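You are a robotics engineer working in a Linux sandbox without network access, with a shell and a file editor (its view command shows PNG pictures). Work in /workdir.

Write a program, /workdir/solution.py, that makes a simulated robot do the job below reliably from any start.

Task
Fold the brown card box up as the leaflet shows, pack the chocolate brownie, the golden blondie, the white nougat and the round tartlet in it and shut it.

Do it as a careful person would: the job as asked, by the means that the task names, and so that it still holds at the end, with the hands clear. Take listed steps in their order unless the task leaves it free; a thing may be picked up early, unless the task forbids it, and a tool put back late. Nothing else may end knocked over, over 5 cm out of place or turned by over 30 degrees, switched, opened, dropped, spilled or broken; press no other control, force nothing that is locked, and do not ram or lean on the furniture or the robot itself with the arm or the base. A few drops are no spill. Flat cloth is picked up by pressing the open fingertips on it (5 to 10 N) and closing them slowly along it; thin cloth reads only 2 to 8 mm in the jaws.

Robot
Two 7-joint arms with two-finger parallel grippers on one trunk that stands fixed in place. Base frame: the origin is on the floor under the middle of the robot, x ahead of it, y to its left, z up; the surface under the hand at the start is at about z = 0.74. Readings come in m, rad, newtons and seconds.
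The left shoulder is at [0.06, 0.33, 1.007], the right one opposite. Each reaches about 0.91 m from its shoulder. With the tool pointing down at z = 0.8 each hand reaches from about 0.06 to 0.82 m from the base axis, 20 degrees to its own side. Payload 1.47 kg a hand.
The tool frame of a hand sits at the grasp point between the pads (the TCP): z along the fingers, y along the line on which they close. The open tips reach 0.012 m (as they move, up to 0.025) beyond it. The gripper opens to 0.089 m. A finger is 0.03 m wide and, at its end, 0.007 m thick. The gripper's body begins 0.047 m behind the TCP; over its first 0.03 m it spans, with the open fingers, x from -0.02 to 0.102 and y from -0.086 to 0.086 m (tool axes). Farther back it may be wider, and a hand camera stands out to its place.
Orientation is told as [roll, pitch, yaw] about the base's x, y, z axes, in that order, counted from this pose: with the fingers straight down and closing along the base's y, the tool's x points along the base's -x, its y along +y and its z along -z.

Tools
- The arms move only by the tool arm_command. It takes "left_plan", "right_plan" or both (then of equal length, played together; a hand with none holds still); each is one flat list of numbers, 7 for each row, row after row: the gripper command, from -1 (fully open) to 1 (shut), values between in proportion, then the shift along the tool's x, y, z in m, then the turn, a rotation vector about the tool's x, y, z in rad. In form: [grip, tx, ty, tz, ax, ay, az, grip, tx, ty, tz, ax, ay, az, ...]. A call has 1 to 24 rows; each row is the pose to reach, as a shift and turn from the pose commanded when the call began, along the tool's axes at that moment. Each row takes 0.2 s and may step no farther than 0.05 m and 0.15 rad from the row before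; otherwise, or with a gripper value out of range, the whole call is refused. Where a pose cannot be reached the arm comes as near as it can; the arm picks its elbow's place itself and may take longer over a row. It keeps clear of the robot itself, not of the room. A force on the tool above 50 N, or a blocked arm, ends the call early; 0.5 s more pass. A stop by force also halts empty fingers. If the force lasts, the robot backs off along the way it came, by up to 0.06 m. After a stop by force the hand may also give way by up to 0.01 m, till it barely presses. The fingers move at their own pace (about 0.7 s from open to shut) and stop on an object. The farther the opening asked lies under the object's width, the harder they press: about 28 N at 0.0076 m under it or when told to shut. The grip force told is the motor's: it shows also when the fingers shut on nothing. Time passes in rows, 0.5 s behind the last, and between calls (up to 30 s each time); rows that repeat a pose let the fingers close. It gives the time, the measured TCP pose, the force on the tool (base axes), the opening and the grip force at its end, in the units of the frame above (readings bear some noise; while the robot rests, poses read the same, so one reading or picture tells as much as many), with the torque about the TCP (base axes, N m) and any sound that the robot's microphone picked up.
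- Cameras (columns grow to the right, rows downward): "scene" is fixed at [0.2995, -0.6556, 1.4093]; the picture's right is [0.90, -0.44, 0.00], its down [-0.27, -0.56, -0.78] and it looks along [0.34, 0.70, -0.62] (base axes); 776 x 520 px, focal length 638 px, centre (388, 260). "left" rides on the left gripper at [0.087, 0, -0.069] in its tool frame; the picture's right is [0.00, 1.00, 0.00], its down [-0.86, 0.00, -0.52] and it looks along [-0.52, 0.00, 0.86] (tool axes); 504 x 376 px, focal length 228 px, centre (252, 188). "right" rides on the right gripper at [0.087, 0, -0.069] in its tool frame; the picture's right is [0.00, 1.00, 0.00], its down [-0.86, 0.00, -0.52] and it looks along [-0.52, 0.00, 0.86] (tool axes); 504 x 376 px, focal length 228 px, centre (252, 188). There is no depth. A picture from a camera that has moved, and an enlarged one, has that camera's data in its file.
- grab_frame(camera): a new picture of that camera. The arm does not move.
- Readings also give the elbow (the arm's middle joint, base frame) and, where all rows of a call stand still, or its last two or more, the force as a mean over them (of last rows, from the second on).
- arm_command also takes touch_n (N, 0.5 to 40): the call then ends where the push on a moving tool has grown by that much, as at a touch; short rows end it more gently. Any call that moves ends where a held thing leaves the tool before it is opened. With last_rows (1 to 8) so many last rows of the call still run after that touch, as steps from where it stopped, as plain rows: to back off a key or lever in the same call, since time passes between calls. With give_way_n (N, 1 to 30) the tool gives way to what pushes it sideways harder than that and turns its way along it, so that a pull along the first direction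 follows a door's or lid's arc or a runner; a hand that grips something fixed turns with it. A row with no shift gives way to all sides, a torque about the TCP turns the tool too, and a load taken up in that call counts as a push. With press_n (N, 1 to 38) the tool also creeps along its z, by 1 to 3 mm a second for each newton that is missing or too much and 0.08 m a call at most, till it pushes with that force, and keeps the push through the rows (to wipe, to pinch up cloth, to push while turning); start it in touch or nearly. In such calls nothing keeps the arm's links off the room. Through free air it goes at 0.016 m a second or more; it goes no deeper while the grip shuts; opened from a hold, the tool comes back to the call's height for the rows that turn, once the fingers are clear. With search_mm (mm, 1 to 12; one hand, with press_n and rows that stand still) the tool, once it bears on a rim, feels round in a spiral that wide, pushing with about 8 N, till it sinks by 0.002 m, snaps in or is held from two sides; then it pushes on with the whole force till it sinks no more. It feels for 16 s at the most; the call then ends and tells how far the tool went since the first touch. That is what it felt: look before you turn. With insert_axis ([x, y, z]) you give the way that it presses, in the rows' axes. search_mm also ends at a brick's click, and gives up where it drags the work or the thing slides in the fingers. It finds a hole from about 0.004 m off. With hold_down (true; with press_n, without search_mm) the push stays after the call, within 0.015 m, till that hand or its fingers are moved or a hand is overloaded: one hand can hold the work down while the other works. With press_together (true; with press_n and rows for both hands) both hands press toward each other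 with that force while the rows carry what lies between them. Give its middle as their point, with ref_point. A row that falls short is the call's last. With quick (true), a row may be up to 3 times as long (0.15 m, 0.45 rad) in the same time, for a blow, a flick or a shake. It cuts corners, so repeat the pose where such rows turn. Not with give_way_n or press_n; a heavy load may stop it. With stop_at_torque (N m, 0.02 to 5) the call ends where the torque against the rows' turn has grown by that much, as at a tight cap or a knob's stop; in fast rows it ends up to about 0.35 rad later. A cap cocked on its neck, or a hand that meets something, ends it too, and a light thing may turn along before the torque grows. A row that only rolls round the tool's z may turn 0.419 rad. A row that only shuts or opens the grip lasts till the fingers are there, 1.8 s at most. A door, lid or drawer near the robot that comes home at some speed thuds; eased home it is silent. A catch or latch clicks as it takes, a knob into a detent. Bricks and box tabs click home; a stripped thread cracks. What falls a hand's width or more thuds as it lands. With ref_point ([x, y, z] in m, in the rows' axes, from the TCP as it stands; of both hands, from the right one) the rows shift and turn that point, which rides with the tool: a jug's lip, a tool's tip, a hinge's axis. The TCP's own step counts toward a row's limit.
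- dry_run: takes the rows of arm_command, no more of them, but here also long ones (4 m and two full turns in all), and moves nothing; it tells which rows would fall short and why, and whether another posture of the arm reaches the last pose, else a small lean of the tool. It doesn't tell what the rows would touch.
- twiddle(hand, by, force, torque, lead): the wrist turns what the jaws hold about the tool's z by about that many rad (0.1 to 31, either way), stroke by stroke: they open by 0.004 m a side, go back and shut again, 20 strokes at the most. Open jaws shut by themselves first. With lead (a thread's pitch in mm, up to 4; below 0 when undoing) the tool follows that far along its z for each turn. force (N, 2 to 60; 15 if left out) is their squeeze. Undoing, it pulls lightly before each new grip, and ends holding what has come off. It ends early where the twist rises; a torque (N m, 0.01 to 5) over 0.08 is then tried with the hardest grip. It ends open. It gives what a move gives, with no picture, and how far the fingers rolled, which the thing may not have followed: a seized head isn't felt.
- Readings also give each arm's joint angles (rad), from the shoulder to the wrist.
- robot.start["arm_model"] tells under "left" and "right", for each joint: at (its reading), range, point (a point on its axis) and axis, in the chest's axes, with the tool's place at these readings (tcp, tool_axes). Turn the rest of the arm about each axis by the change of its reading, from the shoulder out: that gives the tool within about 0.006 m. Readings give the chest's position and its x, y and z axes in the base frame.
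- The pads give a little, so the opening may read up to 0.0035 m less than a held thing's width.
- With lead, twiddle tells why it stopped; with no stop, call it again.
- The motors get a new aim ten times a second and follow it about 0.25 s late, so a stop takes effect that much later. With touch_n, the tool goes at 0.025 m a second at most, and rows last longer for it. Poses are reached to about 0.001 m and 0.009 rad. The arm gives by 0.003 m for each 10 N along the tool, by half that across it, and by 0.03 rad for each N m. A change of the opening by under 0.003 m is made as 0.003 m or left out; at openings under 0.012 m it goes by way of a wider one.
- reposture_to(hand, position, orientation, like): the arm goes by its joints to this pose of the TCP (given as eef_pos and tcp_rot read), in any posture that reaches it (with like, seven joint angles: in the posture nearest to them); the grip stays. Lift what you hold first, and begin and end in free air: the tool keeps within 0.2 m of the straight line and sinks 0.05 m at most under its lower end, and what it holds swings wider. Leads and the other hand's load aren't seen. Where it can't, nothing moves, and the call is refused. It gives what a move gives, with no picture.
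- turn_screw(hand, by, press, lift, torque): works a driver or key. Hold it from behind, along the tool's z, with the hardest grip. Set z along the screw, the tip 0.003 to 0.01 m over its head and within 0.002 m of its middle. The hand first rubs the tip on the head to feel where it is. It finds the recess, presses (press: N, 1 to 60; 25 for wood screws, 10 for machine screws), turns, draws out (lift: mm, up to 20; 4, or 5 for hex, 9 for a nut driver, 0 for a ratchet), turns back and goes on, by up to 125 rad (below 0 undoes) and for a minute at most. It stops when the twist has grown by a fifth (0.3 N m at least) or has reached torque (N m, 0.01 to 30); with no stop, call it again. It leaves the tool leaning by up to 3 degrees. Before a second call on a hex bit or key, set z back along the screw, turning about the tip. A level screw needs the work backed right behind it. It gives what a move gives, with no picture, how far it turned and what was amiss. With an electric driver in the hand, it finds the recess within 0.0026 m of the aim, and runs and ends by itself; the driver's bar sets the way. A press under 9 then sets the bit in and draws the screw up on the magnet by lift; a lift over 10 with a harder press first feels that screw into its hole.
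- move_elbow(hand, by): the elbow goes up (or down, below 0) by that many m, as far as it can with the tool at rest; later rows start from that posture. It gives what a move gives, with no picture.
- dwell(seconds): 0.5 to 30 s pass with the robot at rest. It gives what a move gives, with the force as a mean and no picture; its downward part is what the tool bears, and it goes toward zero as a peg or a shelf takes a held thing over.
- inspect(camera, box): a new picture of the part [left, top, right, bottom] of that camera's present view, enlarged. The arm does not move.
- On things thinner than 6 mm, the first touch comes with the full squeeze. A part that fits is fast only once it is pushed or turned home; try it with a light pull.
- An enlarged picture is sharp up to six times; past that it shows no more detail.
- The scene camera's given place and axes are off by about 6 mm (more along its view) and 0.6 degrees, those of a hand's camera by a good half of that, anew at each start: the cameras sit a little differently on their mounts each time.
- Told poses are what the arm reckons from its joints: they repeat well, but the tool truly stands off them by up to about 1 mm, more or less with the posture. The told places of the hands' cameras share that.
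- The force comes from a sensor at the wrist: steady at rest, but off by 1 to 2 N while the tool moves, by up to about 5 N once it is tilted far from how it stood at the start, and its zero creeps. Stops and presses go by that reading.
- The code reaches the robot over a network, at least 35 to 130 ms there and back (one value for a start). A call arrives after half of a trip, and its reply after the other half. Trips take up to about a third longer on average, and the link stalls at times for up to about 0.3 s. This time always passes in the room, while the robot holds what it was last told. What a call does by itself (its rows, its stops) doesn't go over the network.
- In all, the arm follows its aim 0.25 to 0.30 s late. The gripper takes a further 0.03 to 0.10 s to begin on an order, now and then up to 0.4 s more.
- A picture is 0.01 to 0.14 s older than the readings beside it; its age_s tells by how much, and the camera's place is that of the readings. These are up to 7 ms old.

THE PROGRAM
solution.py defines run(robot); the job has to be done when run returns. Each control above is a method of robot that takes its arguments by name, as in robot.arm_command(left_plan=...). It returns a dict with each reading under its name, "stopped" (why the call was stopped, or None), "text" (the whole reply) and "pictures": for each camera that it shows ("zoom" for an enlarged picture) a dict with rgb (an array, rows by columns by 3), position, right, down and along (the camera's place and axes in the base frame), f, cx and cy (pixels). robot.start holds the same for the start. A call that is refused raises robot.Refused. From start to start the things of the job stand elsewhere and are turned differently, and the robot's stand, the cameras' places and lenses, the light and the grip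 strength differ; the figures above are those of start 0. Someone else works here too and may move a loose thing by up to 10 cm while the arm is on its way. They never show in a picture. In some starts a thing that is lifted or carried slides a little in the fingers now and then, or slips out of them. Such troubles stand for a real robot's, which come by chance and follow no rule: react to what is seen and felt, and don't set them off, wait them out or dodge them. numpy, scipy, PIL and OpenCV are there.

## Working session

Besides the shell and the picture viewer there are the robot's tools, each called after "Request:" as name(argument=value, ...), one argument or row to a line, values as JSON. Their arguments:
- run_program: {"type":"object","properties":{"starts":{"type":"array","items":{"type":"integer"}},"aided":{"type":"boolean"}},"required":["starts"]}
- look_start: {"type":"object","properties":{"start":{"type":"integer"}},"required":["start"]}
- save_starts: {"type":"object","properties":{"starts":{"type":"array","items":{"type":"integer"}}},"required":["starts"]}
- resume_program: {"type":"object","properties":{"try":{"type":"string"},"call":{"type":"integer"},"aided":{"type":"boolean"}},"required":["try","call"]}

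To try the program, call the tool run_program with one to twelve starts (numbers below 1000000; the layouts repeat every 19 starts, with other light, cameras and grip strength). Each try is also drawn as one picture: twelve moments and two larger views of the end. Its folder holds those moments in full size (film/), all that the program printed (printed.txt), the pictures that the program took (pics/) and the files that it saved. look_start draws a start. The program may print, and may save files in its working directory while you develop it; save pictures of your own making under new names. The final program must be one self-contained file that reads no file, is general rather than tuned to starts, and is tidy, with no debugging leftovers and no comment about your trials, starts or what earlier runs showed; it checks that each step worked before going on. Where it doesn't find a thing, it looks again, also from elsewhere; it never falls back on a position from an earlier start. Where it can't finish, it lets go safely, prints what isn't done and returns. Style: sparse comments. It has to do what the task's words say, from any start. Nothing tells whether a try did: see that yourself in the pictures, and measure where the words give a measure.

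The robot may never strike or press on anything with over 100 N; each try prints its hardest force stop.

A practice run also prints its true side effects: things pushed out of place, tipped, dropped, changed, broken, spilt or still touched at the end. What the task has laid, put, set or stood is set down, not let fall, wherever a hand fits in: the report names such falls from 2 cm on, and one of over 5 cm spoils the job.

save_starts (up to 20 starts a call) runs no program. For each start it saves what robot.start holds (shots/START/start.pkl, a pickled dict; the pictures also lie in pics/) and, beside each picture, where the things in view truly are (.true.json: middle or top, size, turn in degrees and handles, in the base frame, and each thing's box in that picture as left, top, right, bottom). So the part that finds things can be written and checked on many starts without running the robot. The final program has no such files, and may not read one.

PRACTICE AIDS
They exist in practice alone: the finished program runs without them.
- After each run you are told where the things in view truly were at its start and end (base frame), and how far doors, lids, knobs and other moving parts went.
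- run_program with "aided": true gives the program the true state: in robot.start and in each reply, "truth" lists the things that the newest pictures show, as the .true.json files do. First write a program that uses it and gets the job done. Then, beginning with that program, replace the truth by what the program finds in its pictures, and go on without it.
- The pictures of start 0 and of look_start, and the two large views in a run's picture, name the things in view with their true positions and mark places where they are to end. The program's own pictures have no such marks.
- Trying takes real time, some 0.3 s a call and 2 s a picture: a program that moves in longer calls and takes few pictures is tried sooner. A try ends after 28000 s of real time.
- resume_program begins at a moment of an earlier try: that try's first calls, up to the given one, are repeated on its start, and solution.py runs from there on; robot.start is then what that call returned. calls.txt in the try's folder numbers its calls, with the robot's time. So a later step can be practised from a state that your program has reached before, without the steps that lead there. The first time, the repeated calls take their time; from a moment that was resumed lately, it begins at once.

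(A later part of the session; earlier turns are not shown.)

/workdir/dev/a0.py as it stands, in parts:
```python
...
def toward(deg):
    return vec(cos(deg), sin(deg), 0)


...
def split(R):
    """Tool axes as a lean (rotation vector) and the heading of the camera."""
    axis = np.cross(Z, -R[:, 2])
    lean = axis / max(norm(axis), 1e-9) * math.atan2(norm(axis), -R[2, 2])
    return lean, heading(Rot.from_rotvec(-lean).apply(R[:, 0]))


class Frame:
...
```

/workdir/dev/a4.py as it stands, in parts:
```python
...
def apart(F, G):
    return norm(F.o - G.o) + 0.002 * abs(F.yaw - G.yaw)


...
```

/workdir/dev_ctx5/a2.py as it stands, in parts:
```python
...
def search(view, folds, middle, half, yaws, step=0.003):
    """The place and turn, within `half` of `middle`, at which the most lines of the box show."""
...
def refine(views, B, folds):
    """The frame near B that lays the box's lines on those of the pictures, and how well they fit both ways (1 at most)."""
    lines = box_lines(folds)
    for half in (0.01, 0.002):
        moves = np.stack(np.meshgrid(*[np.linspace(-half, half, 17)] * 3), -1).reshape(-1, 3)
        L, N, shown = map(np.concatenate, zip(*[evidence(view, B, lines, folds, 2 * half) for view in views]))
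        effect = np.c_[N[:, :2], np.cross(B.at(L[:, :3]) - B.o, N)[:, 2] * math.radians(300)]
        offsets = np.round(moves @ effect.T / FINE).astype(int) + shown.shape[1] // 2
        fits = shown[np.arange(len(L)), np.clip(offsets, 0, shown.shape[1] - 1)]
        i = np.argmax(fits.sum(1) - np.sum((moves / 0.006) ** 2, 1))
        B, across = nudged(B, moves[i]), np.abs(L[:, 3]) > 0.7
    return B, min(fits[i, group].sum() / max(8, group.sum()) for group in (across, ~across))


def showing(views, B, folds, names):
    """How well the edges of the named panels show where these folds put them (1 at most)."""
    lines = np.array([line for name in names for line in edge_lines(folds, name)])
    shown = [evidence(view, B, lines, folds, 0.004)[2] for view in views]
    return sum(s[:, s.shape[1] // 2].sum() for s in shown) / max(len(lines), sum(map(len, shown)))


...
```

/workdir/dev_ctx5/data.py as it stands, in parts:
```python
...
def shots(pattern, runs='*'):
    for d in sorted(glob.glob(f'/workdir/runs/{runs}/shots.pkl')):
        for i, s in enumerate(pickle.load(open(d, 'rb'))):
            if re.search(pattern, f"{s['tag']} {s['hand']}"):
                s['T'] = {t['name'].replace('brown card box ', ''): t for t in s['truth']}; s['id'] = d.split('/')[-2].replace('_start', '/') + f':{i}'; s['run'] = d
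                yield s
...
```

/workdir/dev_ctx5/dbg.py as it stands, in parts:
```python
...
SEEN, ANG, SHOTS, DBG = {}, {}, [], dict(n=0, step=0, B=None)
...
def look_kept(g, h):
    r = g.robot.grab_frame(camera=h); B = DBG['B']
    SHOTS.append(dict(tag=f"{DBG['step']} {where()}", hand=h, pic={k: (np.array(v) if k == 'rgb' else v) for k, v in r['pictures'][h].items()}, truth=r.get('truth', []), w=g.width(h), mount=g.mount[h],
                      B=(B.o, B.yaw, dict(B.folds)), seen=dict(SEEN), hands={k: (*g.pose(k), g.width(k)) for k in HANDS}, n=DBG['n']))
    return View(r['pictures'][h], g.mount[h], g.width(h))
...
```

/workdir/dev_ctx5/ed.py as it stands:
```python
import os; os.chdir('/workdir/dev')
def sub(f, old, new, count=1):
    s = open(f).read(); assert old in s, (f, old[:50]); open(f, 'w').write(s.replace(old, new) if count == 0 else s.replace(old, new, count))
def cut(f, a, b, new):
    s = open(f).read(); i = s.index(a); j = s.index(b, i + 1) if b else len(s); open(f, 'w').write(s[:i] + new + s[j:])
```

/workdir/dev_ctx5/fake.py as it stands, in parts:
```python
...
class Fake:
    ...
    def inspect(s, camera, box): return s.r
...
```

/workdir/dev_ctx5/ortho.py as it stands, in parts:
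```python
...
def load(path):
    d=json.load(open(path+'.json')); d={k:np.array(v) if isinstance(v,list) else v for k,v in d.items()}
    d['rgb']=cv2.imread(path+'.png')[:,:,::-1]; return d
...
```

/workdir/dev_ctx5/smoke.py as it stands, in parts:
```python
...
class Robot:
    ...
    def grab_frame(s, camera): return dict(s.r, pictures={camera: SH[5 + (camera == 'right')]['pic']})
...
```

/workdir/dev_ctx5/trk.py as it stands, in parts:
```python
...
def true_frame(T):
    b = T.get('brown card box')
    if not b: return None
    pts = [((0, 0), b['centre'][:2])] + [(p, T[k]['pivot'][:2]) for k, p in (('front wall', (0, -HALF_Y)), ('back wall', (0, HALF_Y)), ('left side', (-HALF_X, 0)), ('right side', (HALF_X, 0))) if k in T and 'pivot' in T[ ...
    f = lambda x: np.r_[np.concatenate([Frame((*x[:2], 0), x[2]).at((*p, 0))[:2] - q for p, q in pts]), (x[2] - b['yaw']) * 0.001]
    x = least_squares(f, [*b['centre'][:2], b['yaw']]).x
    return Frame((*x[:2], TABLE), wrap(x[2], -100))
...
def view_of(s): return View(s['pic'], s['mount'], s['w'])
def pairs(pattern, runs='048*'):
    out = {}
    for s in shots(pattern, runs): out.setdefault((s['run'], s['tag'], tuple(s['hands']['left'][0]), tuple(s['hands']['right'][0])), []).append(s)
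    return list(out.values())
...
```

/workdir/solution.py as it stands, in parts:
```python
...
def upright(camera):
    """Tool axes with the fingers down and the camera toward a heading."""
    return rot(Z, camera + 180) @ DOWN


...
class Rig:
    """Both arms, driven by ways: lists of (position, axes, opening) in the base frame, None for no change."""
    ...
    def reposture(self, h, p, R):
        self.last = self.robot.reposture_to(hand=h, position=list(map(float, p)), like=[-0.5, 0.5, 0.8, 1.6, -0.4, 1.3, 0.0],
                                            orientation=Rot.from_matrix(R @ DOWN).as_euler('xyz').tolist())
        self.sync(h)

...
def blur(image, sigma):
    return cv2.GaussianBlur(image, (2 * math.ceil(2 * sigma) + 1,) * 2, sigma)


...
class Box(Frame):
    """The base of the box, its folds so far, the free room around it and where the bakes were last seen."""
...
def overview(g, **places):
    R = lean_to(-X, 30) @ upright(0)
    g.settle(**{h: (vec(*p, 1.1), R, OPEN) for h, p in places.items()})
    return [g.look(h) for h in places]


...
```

```bash
cd /workdir && cp -r dev dev_ctx6 && python3 - <<'E'
import sys; sys.path.insert(0,'/workdir/dev')
from ed import *
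sub('a2.py',"    return B, min(fits[i, group].sum() / max(8, group.sum()) for group in (across, ~across))","    return B, math.sqrt(math.prod(fits[i, group].sum() / max(8, group.sum()) for group in (across, ~across)))")
E
cat > /tmp/h3.py <<'E'
import sys; sys.path.insert(0,'/workdir/dev')
from trk import *
exec(open('/workdir/dev/a4.py').read())
rng=np.random.default_rng(0)
out={}
for s in shots(r'overview.*find_box|find_box','055*'):
    v=view_of(s); G=true_frame(s['T']); folds=s['B'][2]; st=int(s['tag'].split()[0])
    if G is None: continue
    if st==0:
        F,fit=refine([v],Frame(G.o,G.yaw),folds); out.setdefault(s['id'].split(':')[0],[]).append(round(fit,2))
    else:
        p=s['hands']['right'][0]
        F,fit=refine([v],search(v,folds,(p[0]+.09,p[1]+.04),0.3,np.arange(-280,80,2)),folds); print(s['id'],st,round(apart(F,G)*1000,1),round(fit,2),round(refine([v],G,folds)[1],2))
print(out)
A={}
for pr in pairs(r'approach:','055*'):
    s=pr[-1]
    if 'view_box' in s['tag']: continue
    vs=[view_of(x) for x in pr]; B=Frame(*s['B'][:2]); folds=s['B'][2]
    F,fit=refine(vs,B,folds); w=[]
    for k in range(4):
        d=rng.uniform(.015,.08)*toward(rng.uniform(0,360)) if k else B.R@Y*0.03
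        F2,f2=refine(vs,Frame(B.o+d,B.yaw),folds)
        if apart(F2,Frame(B.o+d,B.yaw))<0.008: w.append(f2)
    A.setdefault(s['tag'].split('<')[-1]+' '+s['tag'].split()[0],[]).append((fit,max(w+[0])))
for k,v in A.items(): v=np.array(v); print(k,len(v),'right',np.percentile(v[:,0],[0,10,50]),'wrong',np.percentile(v[:,1],[50,90,100]))
E
timeout 570 python3 /tmp/h3.py
```

```text
055/14:38 8 227.3 0.14 0.26
055/14:39 8 285.6 0.12 0.25
055/14:40 8 8.7 0.26 0.26
055/14:41 8 267.9 0.17 0.32
055/14:55 11 240.3 0.18 0.28
055/14:56 11 268.5 0.12 0.26
055/14:57 11 9.0 0.26 0.26
055/14:58 11 190.7 0.05 0.32
055/14:65 11 542.5 0.21 0.26
055/14:66 11 572.0 0.13 0.15
055/14:67 11 21.8 0.32 0.24
055/14:68 11 557.8 0.16 0.23
{'055/10': [0.58, 0.65, 0.64], '055/11': [0.71, 0.7], '055/13': [0.77, 0.79, 0.8], '055/14': [0.77, 0.78], '055/15': [0.76, 0.75, 0.76], '055/17': [0.85, 0.82, 0.82], '055/18': [0.8, 0.79, 0.79], '055/2': [0.5, 0.51], '055/3': [0.63, 0.64, 0.65], '055/5': [0.83, 0.86, 0.86, 0.86], '055/6': [0.85, 0.83, 0.87, 0.87], '055/7': [0.76, 0.74, 0.71, 0.72]}
raise_side:851 1 12 right [0.77 0.77 0.81] wrong [0.42 0.46 0.48]
raise_side:851 2 12 right [0.77 0.79 0.83] wrong [0.44 0.5  0.51]
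fold_ears:888 3 12 right [0.76 0.77 0.83] wrong [0.43 0.5  0.57]
fold_ears:888 4 12 right [0.74 0.76 0.81] wrong [0.37 0.41 0.41]
raise_front:906 5 18 right [0.59 0.63 0.73] wrong [0.3  0.32 0.37]
bend_flaps:1070 6 12 right [0.63 0.69 0.79] wrong [0.31 0.38 0.43]
raise_lid:1191 11 11 right [0.57 0.66 0.7 ] wrong [0.41 0.5  0.51]
tuck_in:1237 11 11 right [0.48 0.5  0.59] wrong [0.35 0.45 0.57]
```

```bash
cd /workdir && cat > /tmp/h4.py <<'E'
import sys; sys.path.insert(0,'/workdir/dev')
from trk import *
exec(open('/workdir/dev/a4.py').read())
LID_EDGES = [('wing', -1), ('wing', 1), 'tuck']
def best(vs,B,name,angles,edges=None): 
    f,a=max((showing(vs,B,{**B.folds,name:a},edges or [name]),a) for a in angles); return f'{a}:{f:.2f}'
rows={}
for pr in pairs(r'view_box',sys.argv[1] if len(sys.argv)>1 else '055*'):
    s=pr[-1]; st=int(s['tag'].split()[0]); vs=[view_of(x) for x in pr]; G=true_frame({**pr[0]['T'],**s['T']})
    if st not in(1,2,3,4,11) or 'approach' in s['tag']: continue
    folds=dict(s['B'][2]); B,_=refine(vs,G,folds); B.folds=folds; t=''
    if st in(1,2): t=best(vs,B,('side',3-2*st),range(14,100,2))
    if st in(3,4): t=' '.join(best(vs,B,('ear',2*st-7,e),range(40,116,3)) for e in(-1,1))
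    if st==11 and folds.get('lid',0)>60:
        t=best(vs,B,'lid',range(40,94),LID_EDGES)
        if folds['lid']>80: t+=' rim %.2f'%showing(vs,B,B.folds,['rim'])
    if t: rows.setdefault(s['id'].split(':')[0],[]).append(t)
for k,v in rows.items(): print(k,' | '.join(v))
E
timeout 570 python3 /tmp/h4.py
```

```text
055/10 80:0.78 | 82:0.84 | 85:0.70 91:0.96 | 88:0.66 94:0.94 | 69:0.55 | 89:0.82 rim 0.92
055/11 84:0.80 | 78:0.81 | 85:0.69 94:0.94 | 85:0.58 94:0.84 | 69:0.56 | 89:0.93 rim 0.57
055/13 82:0.66 | 82:0.80 | 82:0.73 97:0.96 | 85:0.76 97:0.78 | 68:0.72 | 89:0.90 rim 0.50
055/14 80:0.44 | 82:0.50 | 85:0.31 91:0.79 | 88:0.42 91:0.60 | 69:0.47 | 89:0.89 rim 0.58
055/15 82:0.69 | 80:0.76 | 85:0.67 94:0.81 | 85:0.76 94:0.87 | 68:0.64 | 89:0.87 rim 0.59
055/17 80:0.90 | 82:0.87 | 85:0.91 91:1.00 | 85:0.85 94:0.87 | 69:0.56 | 89:0.86 rim 0.77
055/18 82:0.89 | 80:0.99 | 85:0.90 94:0.97 | 85:0.88 94:0.96 | 69:0.58 | 89:0.84 rim 0.56
055/2 82:0.72 | 80:0.83 | 88:0.68 94:0.95 | 88:0.63 94:0.93 | 69:0.50 | 89:0.85 rim 0.64
055/3 80:0.95 | 82:0.84 | 85:0.69 94:0.97 | 85:0.76 94:0.97 | 68:0.57 | 89:0.89 rim 0.65
055/5 82:0.96 | 80:0.95 | 85:0.93 94:0.96 | 85:0.96 94:0.91 | 68:0.78 | 89:0.88 rim 0.74
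055/6 80:0.93 | 82:0.86 | 85:0.89 97:0.97 | 85:0.88 94:0.91
055/7 80:0.78 | 80:0.78 | 85:0.78 94:0.92 | 88:0.79 94:0.95 | 68:0.72 | 89:0.87 rim 0.53
```

Request:
save_starts(
  starts=[19,20,21,22,23,24,25,26,27,28,29,30,31,32,33,34,35,36,37,38],
)

```text
shots/19: start.pkl, pics/000_scene.true.json, pics/000_right.true.json, pics/000_left.true.json
shots/20: start.pkl, pics/000_scene.true.json, pics/000_right.true.json, pics/000_left.true.json
shots/21: start.pkl, pics/000_scene.true.json, pics/000_right.true.json, pics/000_left.true.json
shots/22: start.pkl, pics/000_scene.true.json, pics/000_right.true.json, pics/000_left.true.json
shots/23: start.pkl, pics/000_scene.true.json, pics/000_right.true.json, pics/000_left.true.json
shots/24: start.pkl, pics/000_scene.true.json, pics/000_right.true.json, pics/000_left.true.json
shots/25: start.pkl, pics/000_scene.true.json, pics/000_right.true.json, pics/000_left.true.json
shots/26: start.pkl, pics/000_scene.true.json, pics/000_right.true.json, pics/000_left.true.json
shots/27: start.pkl, pics/000_scene.true.json, pics/000_right.true.json, pics/000_left.true.json
shots/28: start.pkl, pics/000_scene.true.json, pics/000_right.true.json, pics/000_left.true.json
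shots/29: start.pkl, pics/000_scene.true.json, pics/000_right.true.json, pics/000_left.true.json
shots/30: start.pkl, pics/000_scene.true.json, pics/000_right.true.json, pics/000_left.true.json
shots/31: start.pkl, pics/000_scene.true.json, pics/000_right.true.json, pics/000_left.true.json
shots/32: start.pkl, pics/000_scene.true.json, pics/000_right.true.json, pics/000_left.true.json
shots/33: start.pkl, pics/000_scene.true.json, pics/000_right.true.json, pics/000_left.true.json
shots/34: start.pkl, pics/000_scene.true.json, pics/000_right.true.json, pics/000_left.true.json
shots/35: start.pkl, pics/000_scene.true.json, pics/000_right.true.json, pics/000_left.true.json
shots/36: start.pkl, pics/000_scene.true.json, pics/000_right.true.json, pics/000_left.true.json
shots/37: start.pkl, pics/000_scene.true.json, pics/000_right.true.json, pics/000_left.true.json
shots/38: start.pkl, pics/000_scene.true.json, pics/000_right.true.json, pics/000_left.true.json
```

```bash
cd /workdir && cat > /tmp/h5.py <<'E'
import pickle, numpy as np, cv2
out=[]
for s in range(39):
    r=pickle.load(open(f'/workdir/shots/{s}/start.pkl','rb')); t=f'{s:2d}'
    for h in ('left','right'):
        im=np.array(r['pictures'][h]['rgb'],'f4').mean(2); L=np.log(im+10)
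        g1=cv2.GaussianBlur(im,(0,0),0.5); g2=cv2.GaussianBlur(im,(0,0),2)
        m=lambda g: np.hypot(cv2.Sobel(g,-1,1,0),cv2.Sobel(g,-1,0,1))
        a,b=m(g1)[190:],m(g2)[190:]
        sel=(b>np.percentile(b,97))&(a==cv2.dilate(a,np.ones((1,5))))
        noise=np.median(np.abs(L-cv2.medianBlur(L,3)))*1.48+0
        t+=f'  {h[0]} sharp {np.median(a[sel]/b[sel]):.2f} noise {np.abs(L-cv2.blur(L,(3,3)))[:150].__array__().ravel().__getitem__(slice(None)).mean():.3f} lum {np.median(im):.0f}'
    out.append(t)
for i in range(20): print(out[i],'   ||',out[i+19] if i+19<39 else '')
E
python3 /tmp/h5.py
cat > dev/x1.py <<'E'

def run(robot):
    g, B = Rig(robot), Box(); DBG['B'] = B
    g.reposture('right', (0.45, -0.25, 1.0), upright(0))
    view, = overview(g, right=(0.44, -0.2))
    out = [robot.grab_frame(camera='right')['pictures']['right']]
    for box in ([126, 94, 378, 282], [0, 0, 504, 376], [168, 125, 336, 250], [50, 40, 450, 340]):
        r = robot.inspect(camera='right', box=box); out.append(r['pictures']['zoom'])
        print(box, np.shape(out[-1]['rgb']), {k: v for k, v in out[-1].items() if k != 'rgb'})
    print({k: v for k, v in out[0].items() if k != 'rgb'})
    pickle.dump(out, open('zoom.pkl', 'wb'))
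E
cat dev/a[0-7].py dev/dbg.py dev/x1.py > solution.py; python3 -m py_compile solution.py
```

```text
 0  l sharp 2.74 noise 0.011 lum 139  r sharp 2.57 noise 0.016 lum 124    || 19  l sharp 2.20 noise 0.005 lum 138  r sharp 2.53 noise 0.012 lum 141
 1  l sharp 2.99 noise 0.015 lum 147  r sharp 2.62 noise 0.011 lum 161    || 20  l sharp 2.37 noise 0.011 lum 135  r sharp 2.90 noise 0.015 lum 147
 2  l sharp 2.36 noise 0.012 lum 177  r sharp 2.40 noise 0.010 lum 124    || 21  l sharp 2.35 noise 0.008 lum 143  r sharp 2.09 noise 0.009 lum 138
 3  l sharp 2.77 noise 0.017 lum 112  r sharp 2.28 noise 0.008 lum 154    || 22  l sharp 2.45 noise 0.015 lum 115  r sharp 2.03 noise 0.005 lum 125
 4  l sharp 2.80 noise 0.011 lum 141  r sharp 2.88 noise 0.011 lum 134    || 23  l sharp 2.49 noise 0.010 lum 145  r sharp 2.60 noise 0.008 lum 133
 5  l sharp 2.80 noise 0.012 lum 162  r sharp 2.80 noise 0.015 lum 158    || 24  l sharp 2.69 noise 0.011 lum 135  r sharp 2.70 noise 0.014 lum 144
 6  l sharp 2.74 noise 0.009 lum 113  r sharp 2.62 noise 0.010 lum 133    || 25  l sharp 2.20 noise 0.009 lum 151  r sharp 2.62 noise 0.010 lum 141
 7  l sharp 2.25 noise 0.015 lum 101  r sharp 2.68 noise 0.009 lum 139    || 26  l sharp 2.44 noise 0.008 lum 171  r sharp 2.09 noise 0.005 lum 171
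 8  l sharp 2.50 noise 0.009 lum 126  r sharp 2.13 noise 0.011 lum 138    || 27  l sharp 2.79 noise 0.019 lum 152  r sharp 2.70 noise 0.009 lum 168
 9  l sharp 2.36 noise 0.008 lum 127  r sharp 2.44 noise 0.011 lum 126    || 28  l sharp 2.96 noise 0.016 lum 130  r sharp 2.50 noise 0.010 lum 150
10  l sharp 2.47 noise 0.011 lum 126  r sharp 2.36 noise 0.018 lum 119    || 29  l sharp 2.96 noise 0.014 lum 130  r sharp 2.17 noise 0.013 lum 153
11  l sharp 2.36 noise 0.011 lum 112  r sharp 2.35 noise 0.008 lum 144    || 30  l sharp 2.45 noise 0.007 lum 135  r sharp 2.94 noise 0.012 lum 116
12  l sharp 2.54 noise 0.014 lum 132  r sharp 2.67 noise 0.012 lum 146    || 31  l sharp 2.50 noise 0.010 lum 146  r sharp 2.65 noise 0.009 lum 146
13  l sharp 2.28 noise 0.009 lum 104  r sharp 2.39 noise 0.007 lum 131    || 32  l sharp 2.38 noise 0.012 lum 135  r sharp 2.43 noise 0.008 lum 133
14  l sharp 1.92 noise 0.008 lum 146  r sharp 1.99 noise 0.007 lum 158    || 33  l sharp 2.46 noise 0.005 lum 111  r sharp 2.21 noise 0.007 lum 163
15  l sharp 2.13 noise 0.006 lum 115  r sharp 2.36 noise 0.007 lum 164    || 34  l sharp 2.89 noise 0.014 lum 137  r sharp 2.38 noise 0.005 lum 158
16  l sharp 2.68 noise 0.015 lum 97  r sharp 2.46 noise 0.009 lum 139    || 35  l sharp 2.62 noise 0.014 lum 136  r sharp 2.45 noise 0.010 lum 148
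17  l sharp 2.79 noise 0.011 lum 125  r sharp 2.50 noise 0.010 lum 133    || 36  l sharp 2.55 noise 0.018 lum 118  r sharp 2.61 noise 0.010 lum 134
18  l sharp 2.48 noise 0.016 lum 146  r sharp 2.96 noise 0.015 lum 146    || 37  l sharp 1.98 noise 0.009 lum 153  r sharp 2.94 noise 0.016 lum 150
19  l sharp 2.20 noise 0.005 lum 138  r sharp 2.53 noise 0.012 lum 141    || 38  l sharp 2.02 noise 0.011 lum 121  r sharp 2.44 noise 0.007 lum 134
```

Request:
run_program(
  starts=[14],
  aided=true,
)

```text
start 14: the program ran to its end; ended at 7 s after 9 calls; force stops 0; side effects: none; picture: runs/059_start14/film.png
truly, at the start (base frame, m): brown card box middle [0.544, -0.246, 0.741], turned -114.0 degrees; chocolate brownie middle [0.568, 0.078, 0.76], turned 75.0 degrees; brown card box inside top [0.546, -0.247, 0.743], turned -114.0 degrees; golden blondie middle [0.597, 0.164, 0.76], turned 65.0 degrees; white nougat middle [0.483, 0.107, 0.76], turned 68.0 degrees; round tartlet middle [0.511, 0.193, 0.76], turned 71.0 degrees; brown card box right side middle [0.5, -0.346, 0.741], turned to 0.0 degrees (shut 90.0, open 0.0); brown card box right front ear middle [0.407, -0.305, 0.741], turned to -0.0 degrees (shut 90.0, open 0.0); brown card box front wall middle [0.454, -0.206, 0.741], turned to -0.0 degrees (shut 90.0, open 0.0); square board middle [0.54, 0.136, 0.745], turned 71.0 degrees; brown card box wall top middle [0.43, -0.196, 0.741], turned to -0.0 degrees (shut 90.0, open 0.0); brown card box inner wall middle [0.407, -0.185, 0.741], turned to 0.0 degrees (shut 90.0, open 0.0); brown card box right back ear middle [0.59, -0.386, 0.741], turned to 0.0 degrees (shut 90.0, open 0.0); brown card box back wall middle [0.635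, -0.287, 0.741], turned to -0.0 degrees (shut 90.0, open 0.0); brown card box left side middle [0.589, -0.147, 0.741], turned to 0.0 degrees (shut 90.0, open 0.0); brown card box left front ear middle [0.496, -0.106, 0.741], turned to -0.0 degrees (shut 90.0, open 0.0)
truly, at the end (base frame, m): brown card box middle [0.544, -0.246, 0.741], turned -114.0 degrees; chocolate brownie middle [0.568, 0.078, 0.76], turned 75.0 degrees; brown card box inside top [0.546, -0.247, 0.743], turned -114.0 degrees; golden blondie middle [0.597, 0.164, 0.76], turned 65.0 degrees; white nougat middle [0.483, 0.107, 0.76], turned 68.0 degrees; round tartlet middle [0.511, 0.193, 0.76], turned 71.0 degrees; square board middle [0.54, 0.136, 0.745], turned 71.0 degrees; brown card box left front ear middle [0.496, -0.106, 0.741], turned to -0.0 degrees (shut 90.0, open 0.0); brown card box wall top middle [0.43, -0.196, 0.741], turned to -0.0 degrees (shut 90.0, open 0.0); brown card box front wall middle [0.454, -0.206, 0.741], turned to -0.0 degrees (shut 90.0, open 0.0); brown card box inner wall middle [0.407, -0.185, 0.741], turned to 0.0 degrees (shut 90.0, open 0.0); brown card box right front ear middle [0.407, -0.305, 0.741], turned to -0.0 degrees (shut 90.0, open 0.0); brown card box right side middle [0.5, -0.346, 0.741], turned to 0.0 degrees (shut 90.0, open 0.0); brown card box left side middle [0.589, -0.147, 0.741], turned to 0.0 degrees (shut 90.0, open 0.0); brown card box back wall middle [0.635, -0.287, 0.741], turned to -0.0 degrees (shut 90.0, open 0.0); brown card box right back ear middle [0.59, -0.386, 0.741], turned to 0.0 degrees (shut 90.0, open 0.0)
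truly, parts that move: brown card box right side turns from 90 (shut) to 0 (open) degrees: 0 at the start, 0 to 0 on the way, 0 at the end; brown card box right front ear turns from 90 (shut) to 0 (open) degrees: -0 at the start, -0 to -0 on the way, -0 at the end; brown card box front wall turns from 90 (shut) to 0 (open) degrees: -0 at the start, -0 to -0 on the way, -0 at the end; brown card box wall top turns from 90 (shut) to 0 (open) degrees: -0 at the start, -0 to -0 on the way, -0 at the end; brown card box inner wall turns from 90 (shut) to 0 (open) degrees: 0 at the start, 0 to 0 on the way, 0 at the end; brown card box right back ear turns from 90 (shut) to 0 (open) degrees: 0 at the start, 0 to 0 on the way, 0 at the end; brown card box back wall turns from 90 (shut) to 0 (open) degrees: -0 at the start, -0 to -0 on the way, -0 at the end; brown card box left side turns from 90 (shut) to 0 (open) degrees: 0 at the start, 0 to 0 on the way, 0 at the end
[126, 94, 378, 282] (376, 504, 3) {'position': array([ 0.4794, -0.1999,  1.2016]), 'right': array([ 0.0008, -1.    , -0.0019]), 'down': array([-0.9997, -0.0008,  0.0243]), 'along': array([-0.0243,  0.0019, -0.9997]), 'f': 456.3, 'cx': 252.0, 'cy': 188.0, 'age_s': 0.131}
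[0, 0, 504, 376] (376, 504, 3) {'position': array([ 0.4794, -0.1999,  1.2017]), 'right': array([ 0.0007, -1.    , -0.0019]), 'down': array([-0.9997, -0.0008,  0.0243]), 'along': array([-0.0243,  0.0019, -0.9997]), 'f': 228.1, 'cx': 252.0, 'cy': 188.0, 'age_s': 0.124}
[168, 125, 336, 250] (376, 504, 3) {'position': array([ 0.4794, -0.1999,  1.2017]), 'right': array([ 0.0007, -1.    , -0.0019]), 'down': array([-0.9997, -0.0007,  0.0243]), 'along': array([-0.0243,  0.0019, -0.9997]), 'f': 684.4, 'cx': 252.0, 'cy': 189.5, 'age_s': 0.118}
[50, 40, 450, 340] (376, 504, 3) {'position': array([ 0.4794, -0.1999,  1.2017]), 'right': array([ 0.0007, -1.    , -0.0019]), 'down': array([-0.9997, -0.0007,  0.0243]), 'along': array([-0.0243,  0.0019, -0.9997]), 'f': 285.9, 'cx': 254.5, 'cy': 185.5, 'age_s': 0.121}
{'position': array([ 0.4795, -0.1999,  1.2016]), 'right': array([ 0.0008, -1.    , -0.0019]), 'down': array([-0.9997, -0.0009,  0.0242]), 'along': array([-0.0242,  0.0019, -0.9997]), 'f': 228.1, 'cx': 252.0, 'cy': 188.0, 'age_s': 0.104}
```

```bash
cd /workdir && python3 - <<'E'
import pickle, numpy as np, cv2
P=pickle.load(open('runs/059_start14/zoom.pkl','rb'))
ims=[]
for p in P[:4]:
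    k=p['f']/P[0]['f']; im=np.array(p['rgb'],'u1')[...,::-1]
    s=6/k
    M=np.array([[s,0,330-s*(p['cx']-.5)-0*s],[0,s,260-s*(p['cy']-.5)]]); M[:,2]-=(6*10,6*10)
    ims.append(cv2.warpAffine(im,M,(760,520),flags=cv2.INTER_CUBIC))
cv2.imwrite('view/o.png',np.vstack([np.hstack(ims[:2]),np.hstack(ims[2:])]))
E
```

```text
(no output)
```

View /workdir/view/o.png

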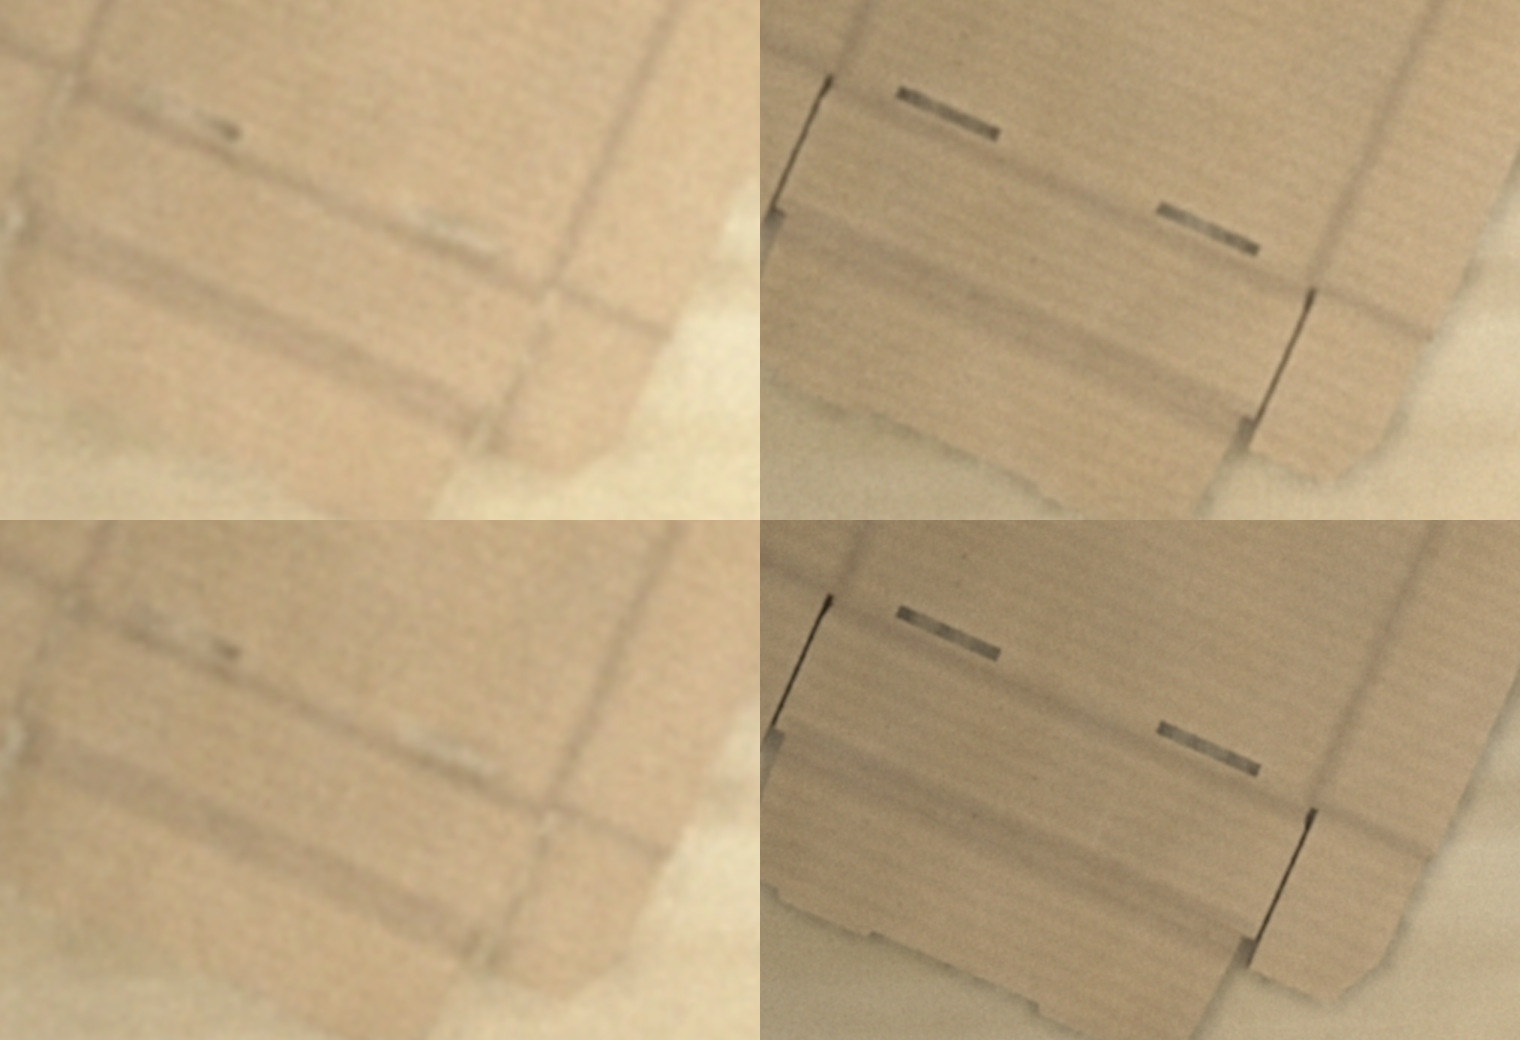

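```bash
cd /workdir && grep -h 'pack_bake\|FAIL\|holds' runs/054_start9/trace.txt | cut -c1-190 | head -24; ls runs/054_start9; for f in runs/05[0-5]_start*/trace.txt; do n=$(grep 'pack_bake' $f | grep -c 'thud'); [ $n -gt 0 ] && echo $f $n; done
```

```text
279 reach_round:1135<pack_bake:1149 
280 reach_round:1136<pack_bake:1149 
281 reach_round:1137<pack_bake:1149  !! stopped in row 7 (left hand): the force on the tool changed by as much as was asked; the c
282 reach_round:1139<pack_bake:1149 
284 pack_bake:1150  |l[0,1,2] w41.7 g3.9
285 pack_bake:1152  !! stopped in row 5 (left hand): the held thing left the tool; the commanded pose is now the 
286 holds:141<pack_bake:1152 
287 holds:141<pack_bake:1155 
288 pack_bake:1157 
289 pack_bake:1158 
290 view_box:664<pack_bake:1159 
291 view_box:664<pack_bake:1159 
292 view_box:664<pack_bake:1159 
   locate view_box:666<pack_bake:1159 off 0.2 err [0.1 1.5] -0.0 f0.73
FAIL check
296 reach_round:1135<pack_bake:1149 
297 reach_round:1136<pack_bake:1149 
298 reach_round:1137<pack_bake:1149  !! stopped in row 7 (left hand): the force on the tool changed by as much as was asked; the c
299 reach_round:1139<pack_bake:1149 
301 pack_bake:1150  |l[0,0,1] w41.1 g1.7
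302 pack_bake:1152 brownie[0.442,0.319,0.81]-130/0 |l[0,0,0] w41.1 g2.0
303 pack_bake:1153 brownie[0.48,-0.211,0.811]-105/6 |l[0,1,0] w41.1 g1.9
304 pack_bake:1155 brownie[0.48,-0.211,0.757]-105/6 |l[0,0,0] w41.1 g1.8
305 pack_bake:1157 brownie[0.48,-0.212,0.753]-105/0
calls.txt
film
film.png
pics
printed.txt
shots.pkl
solution.py
trace.txt
```

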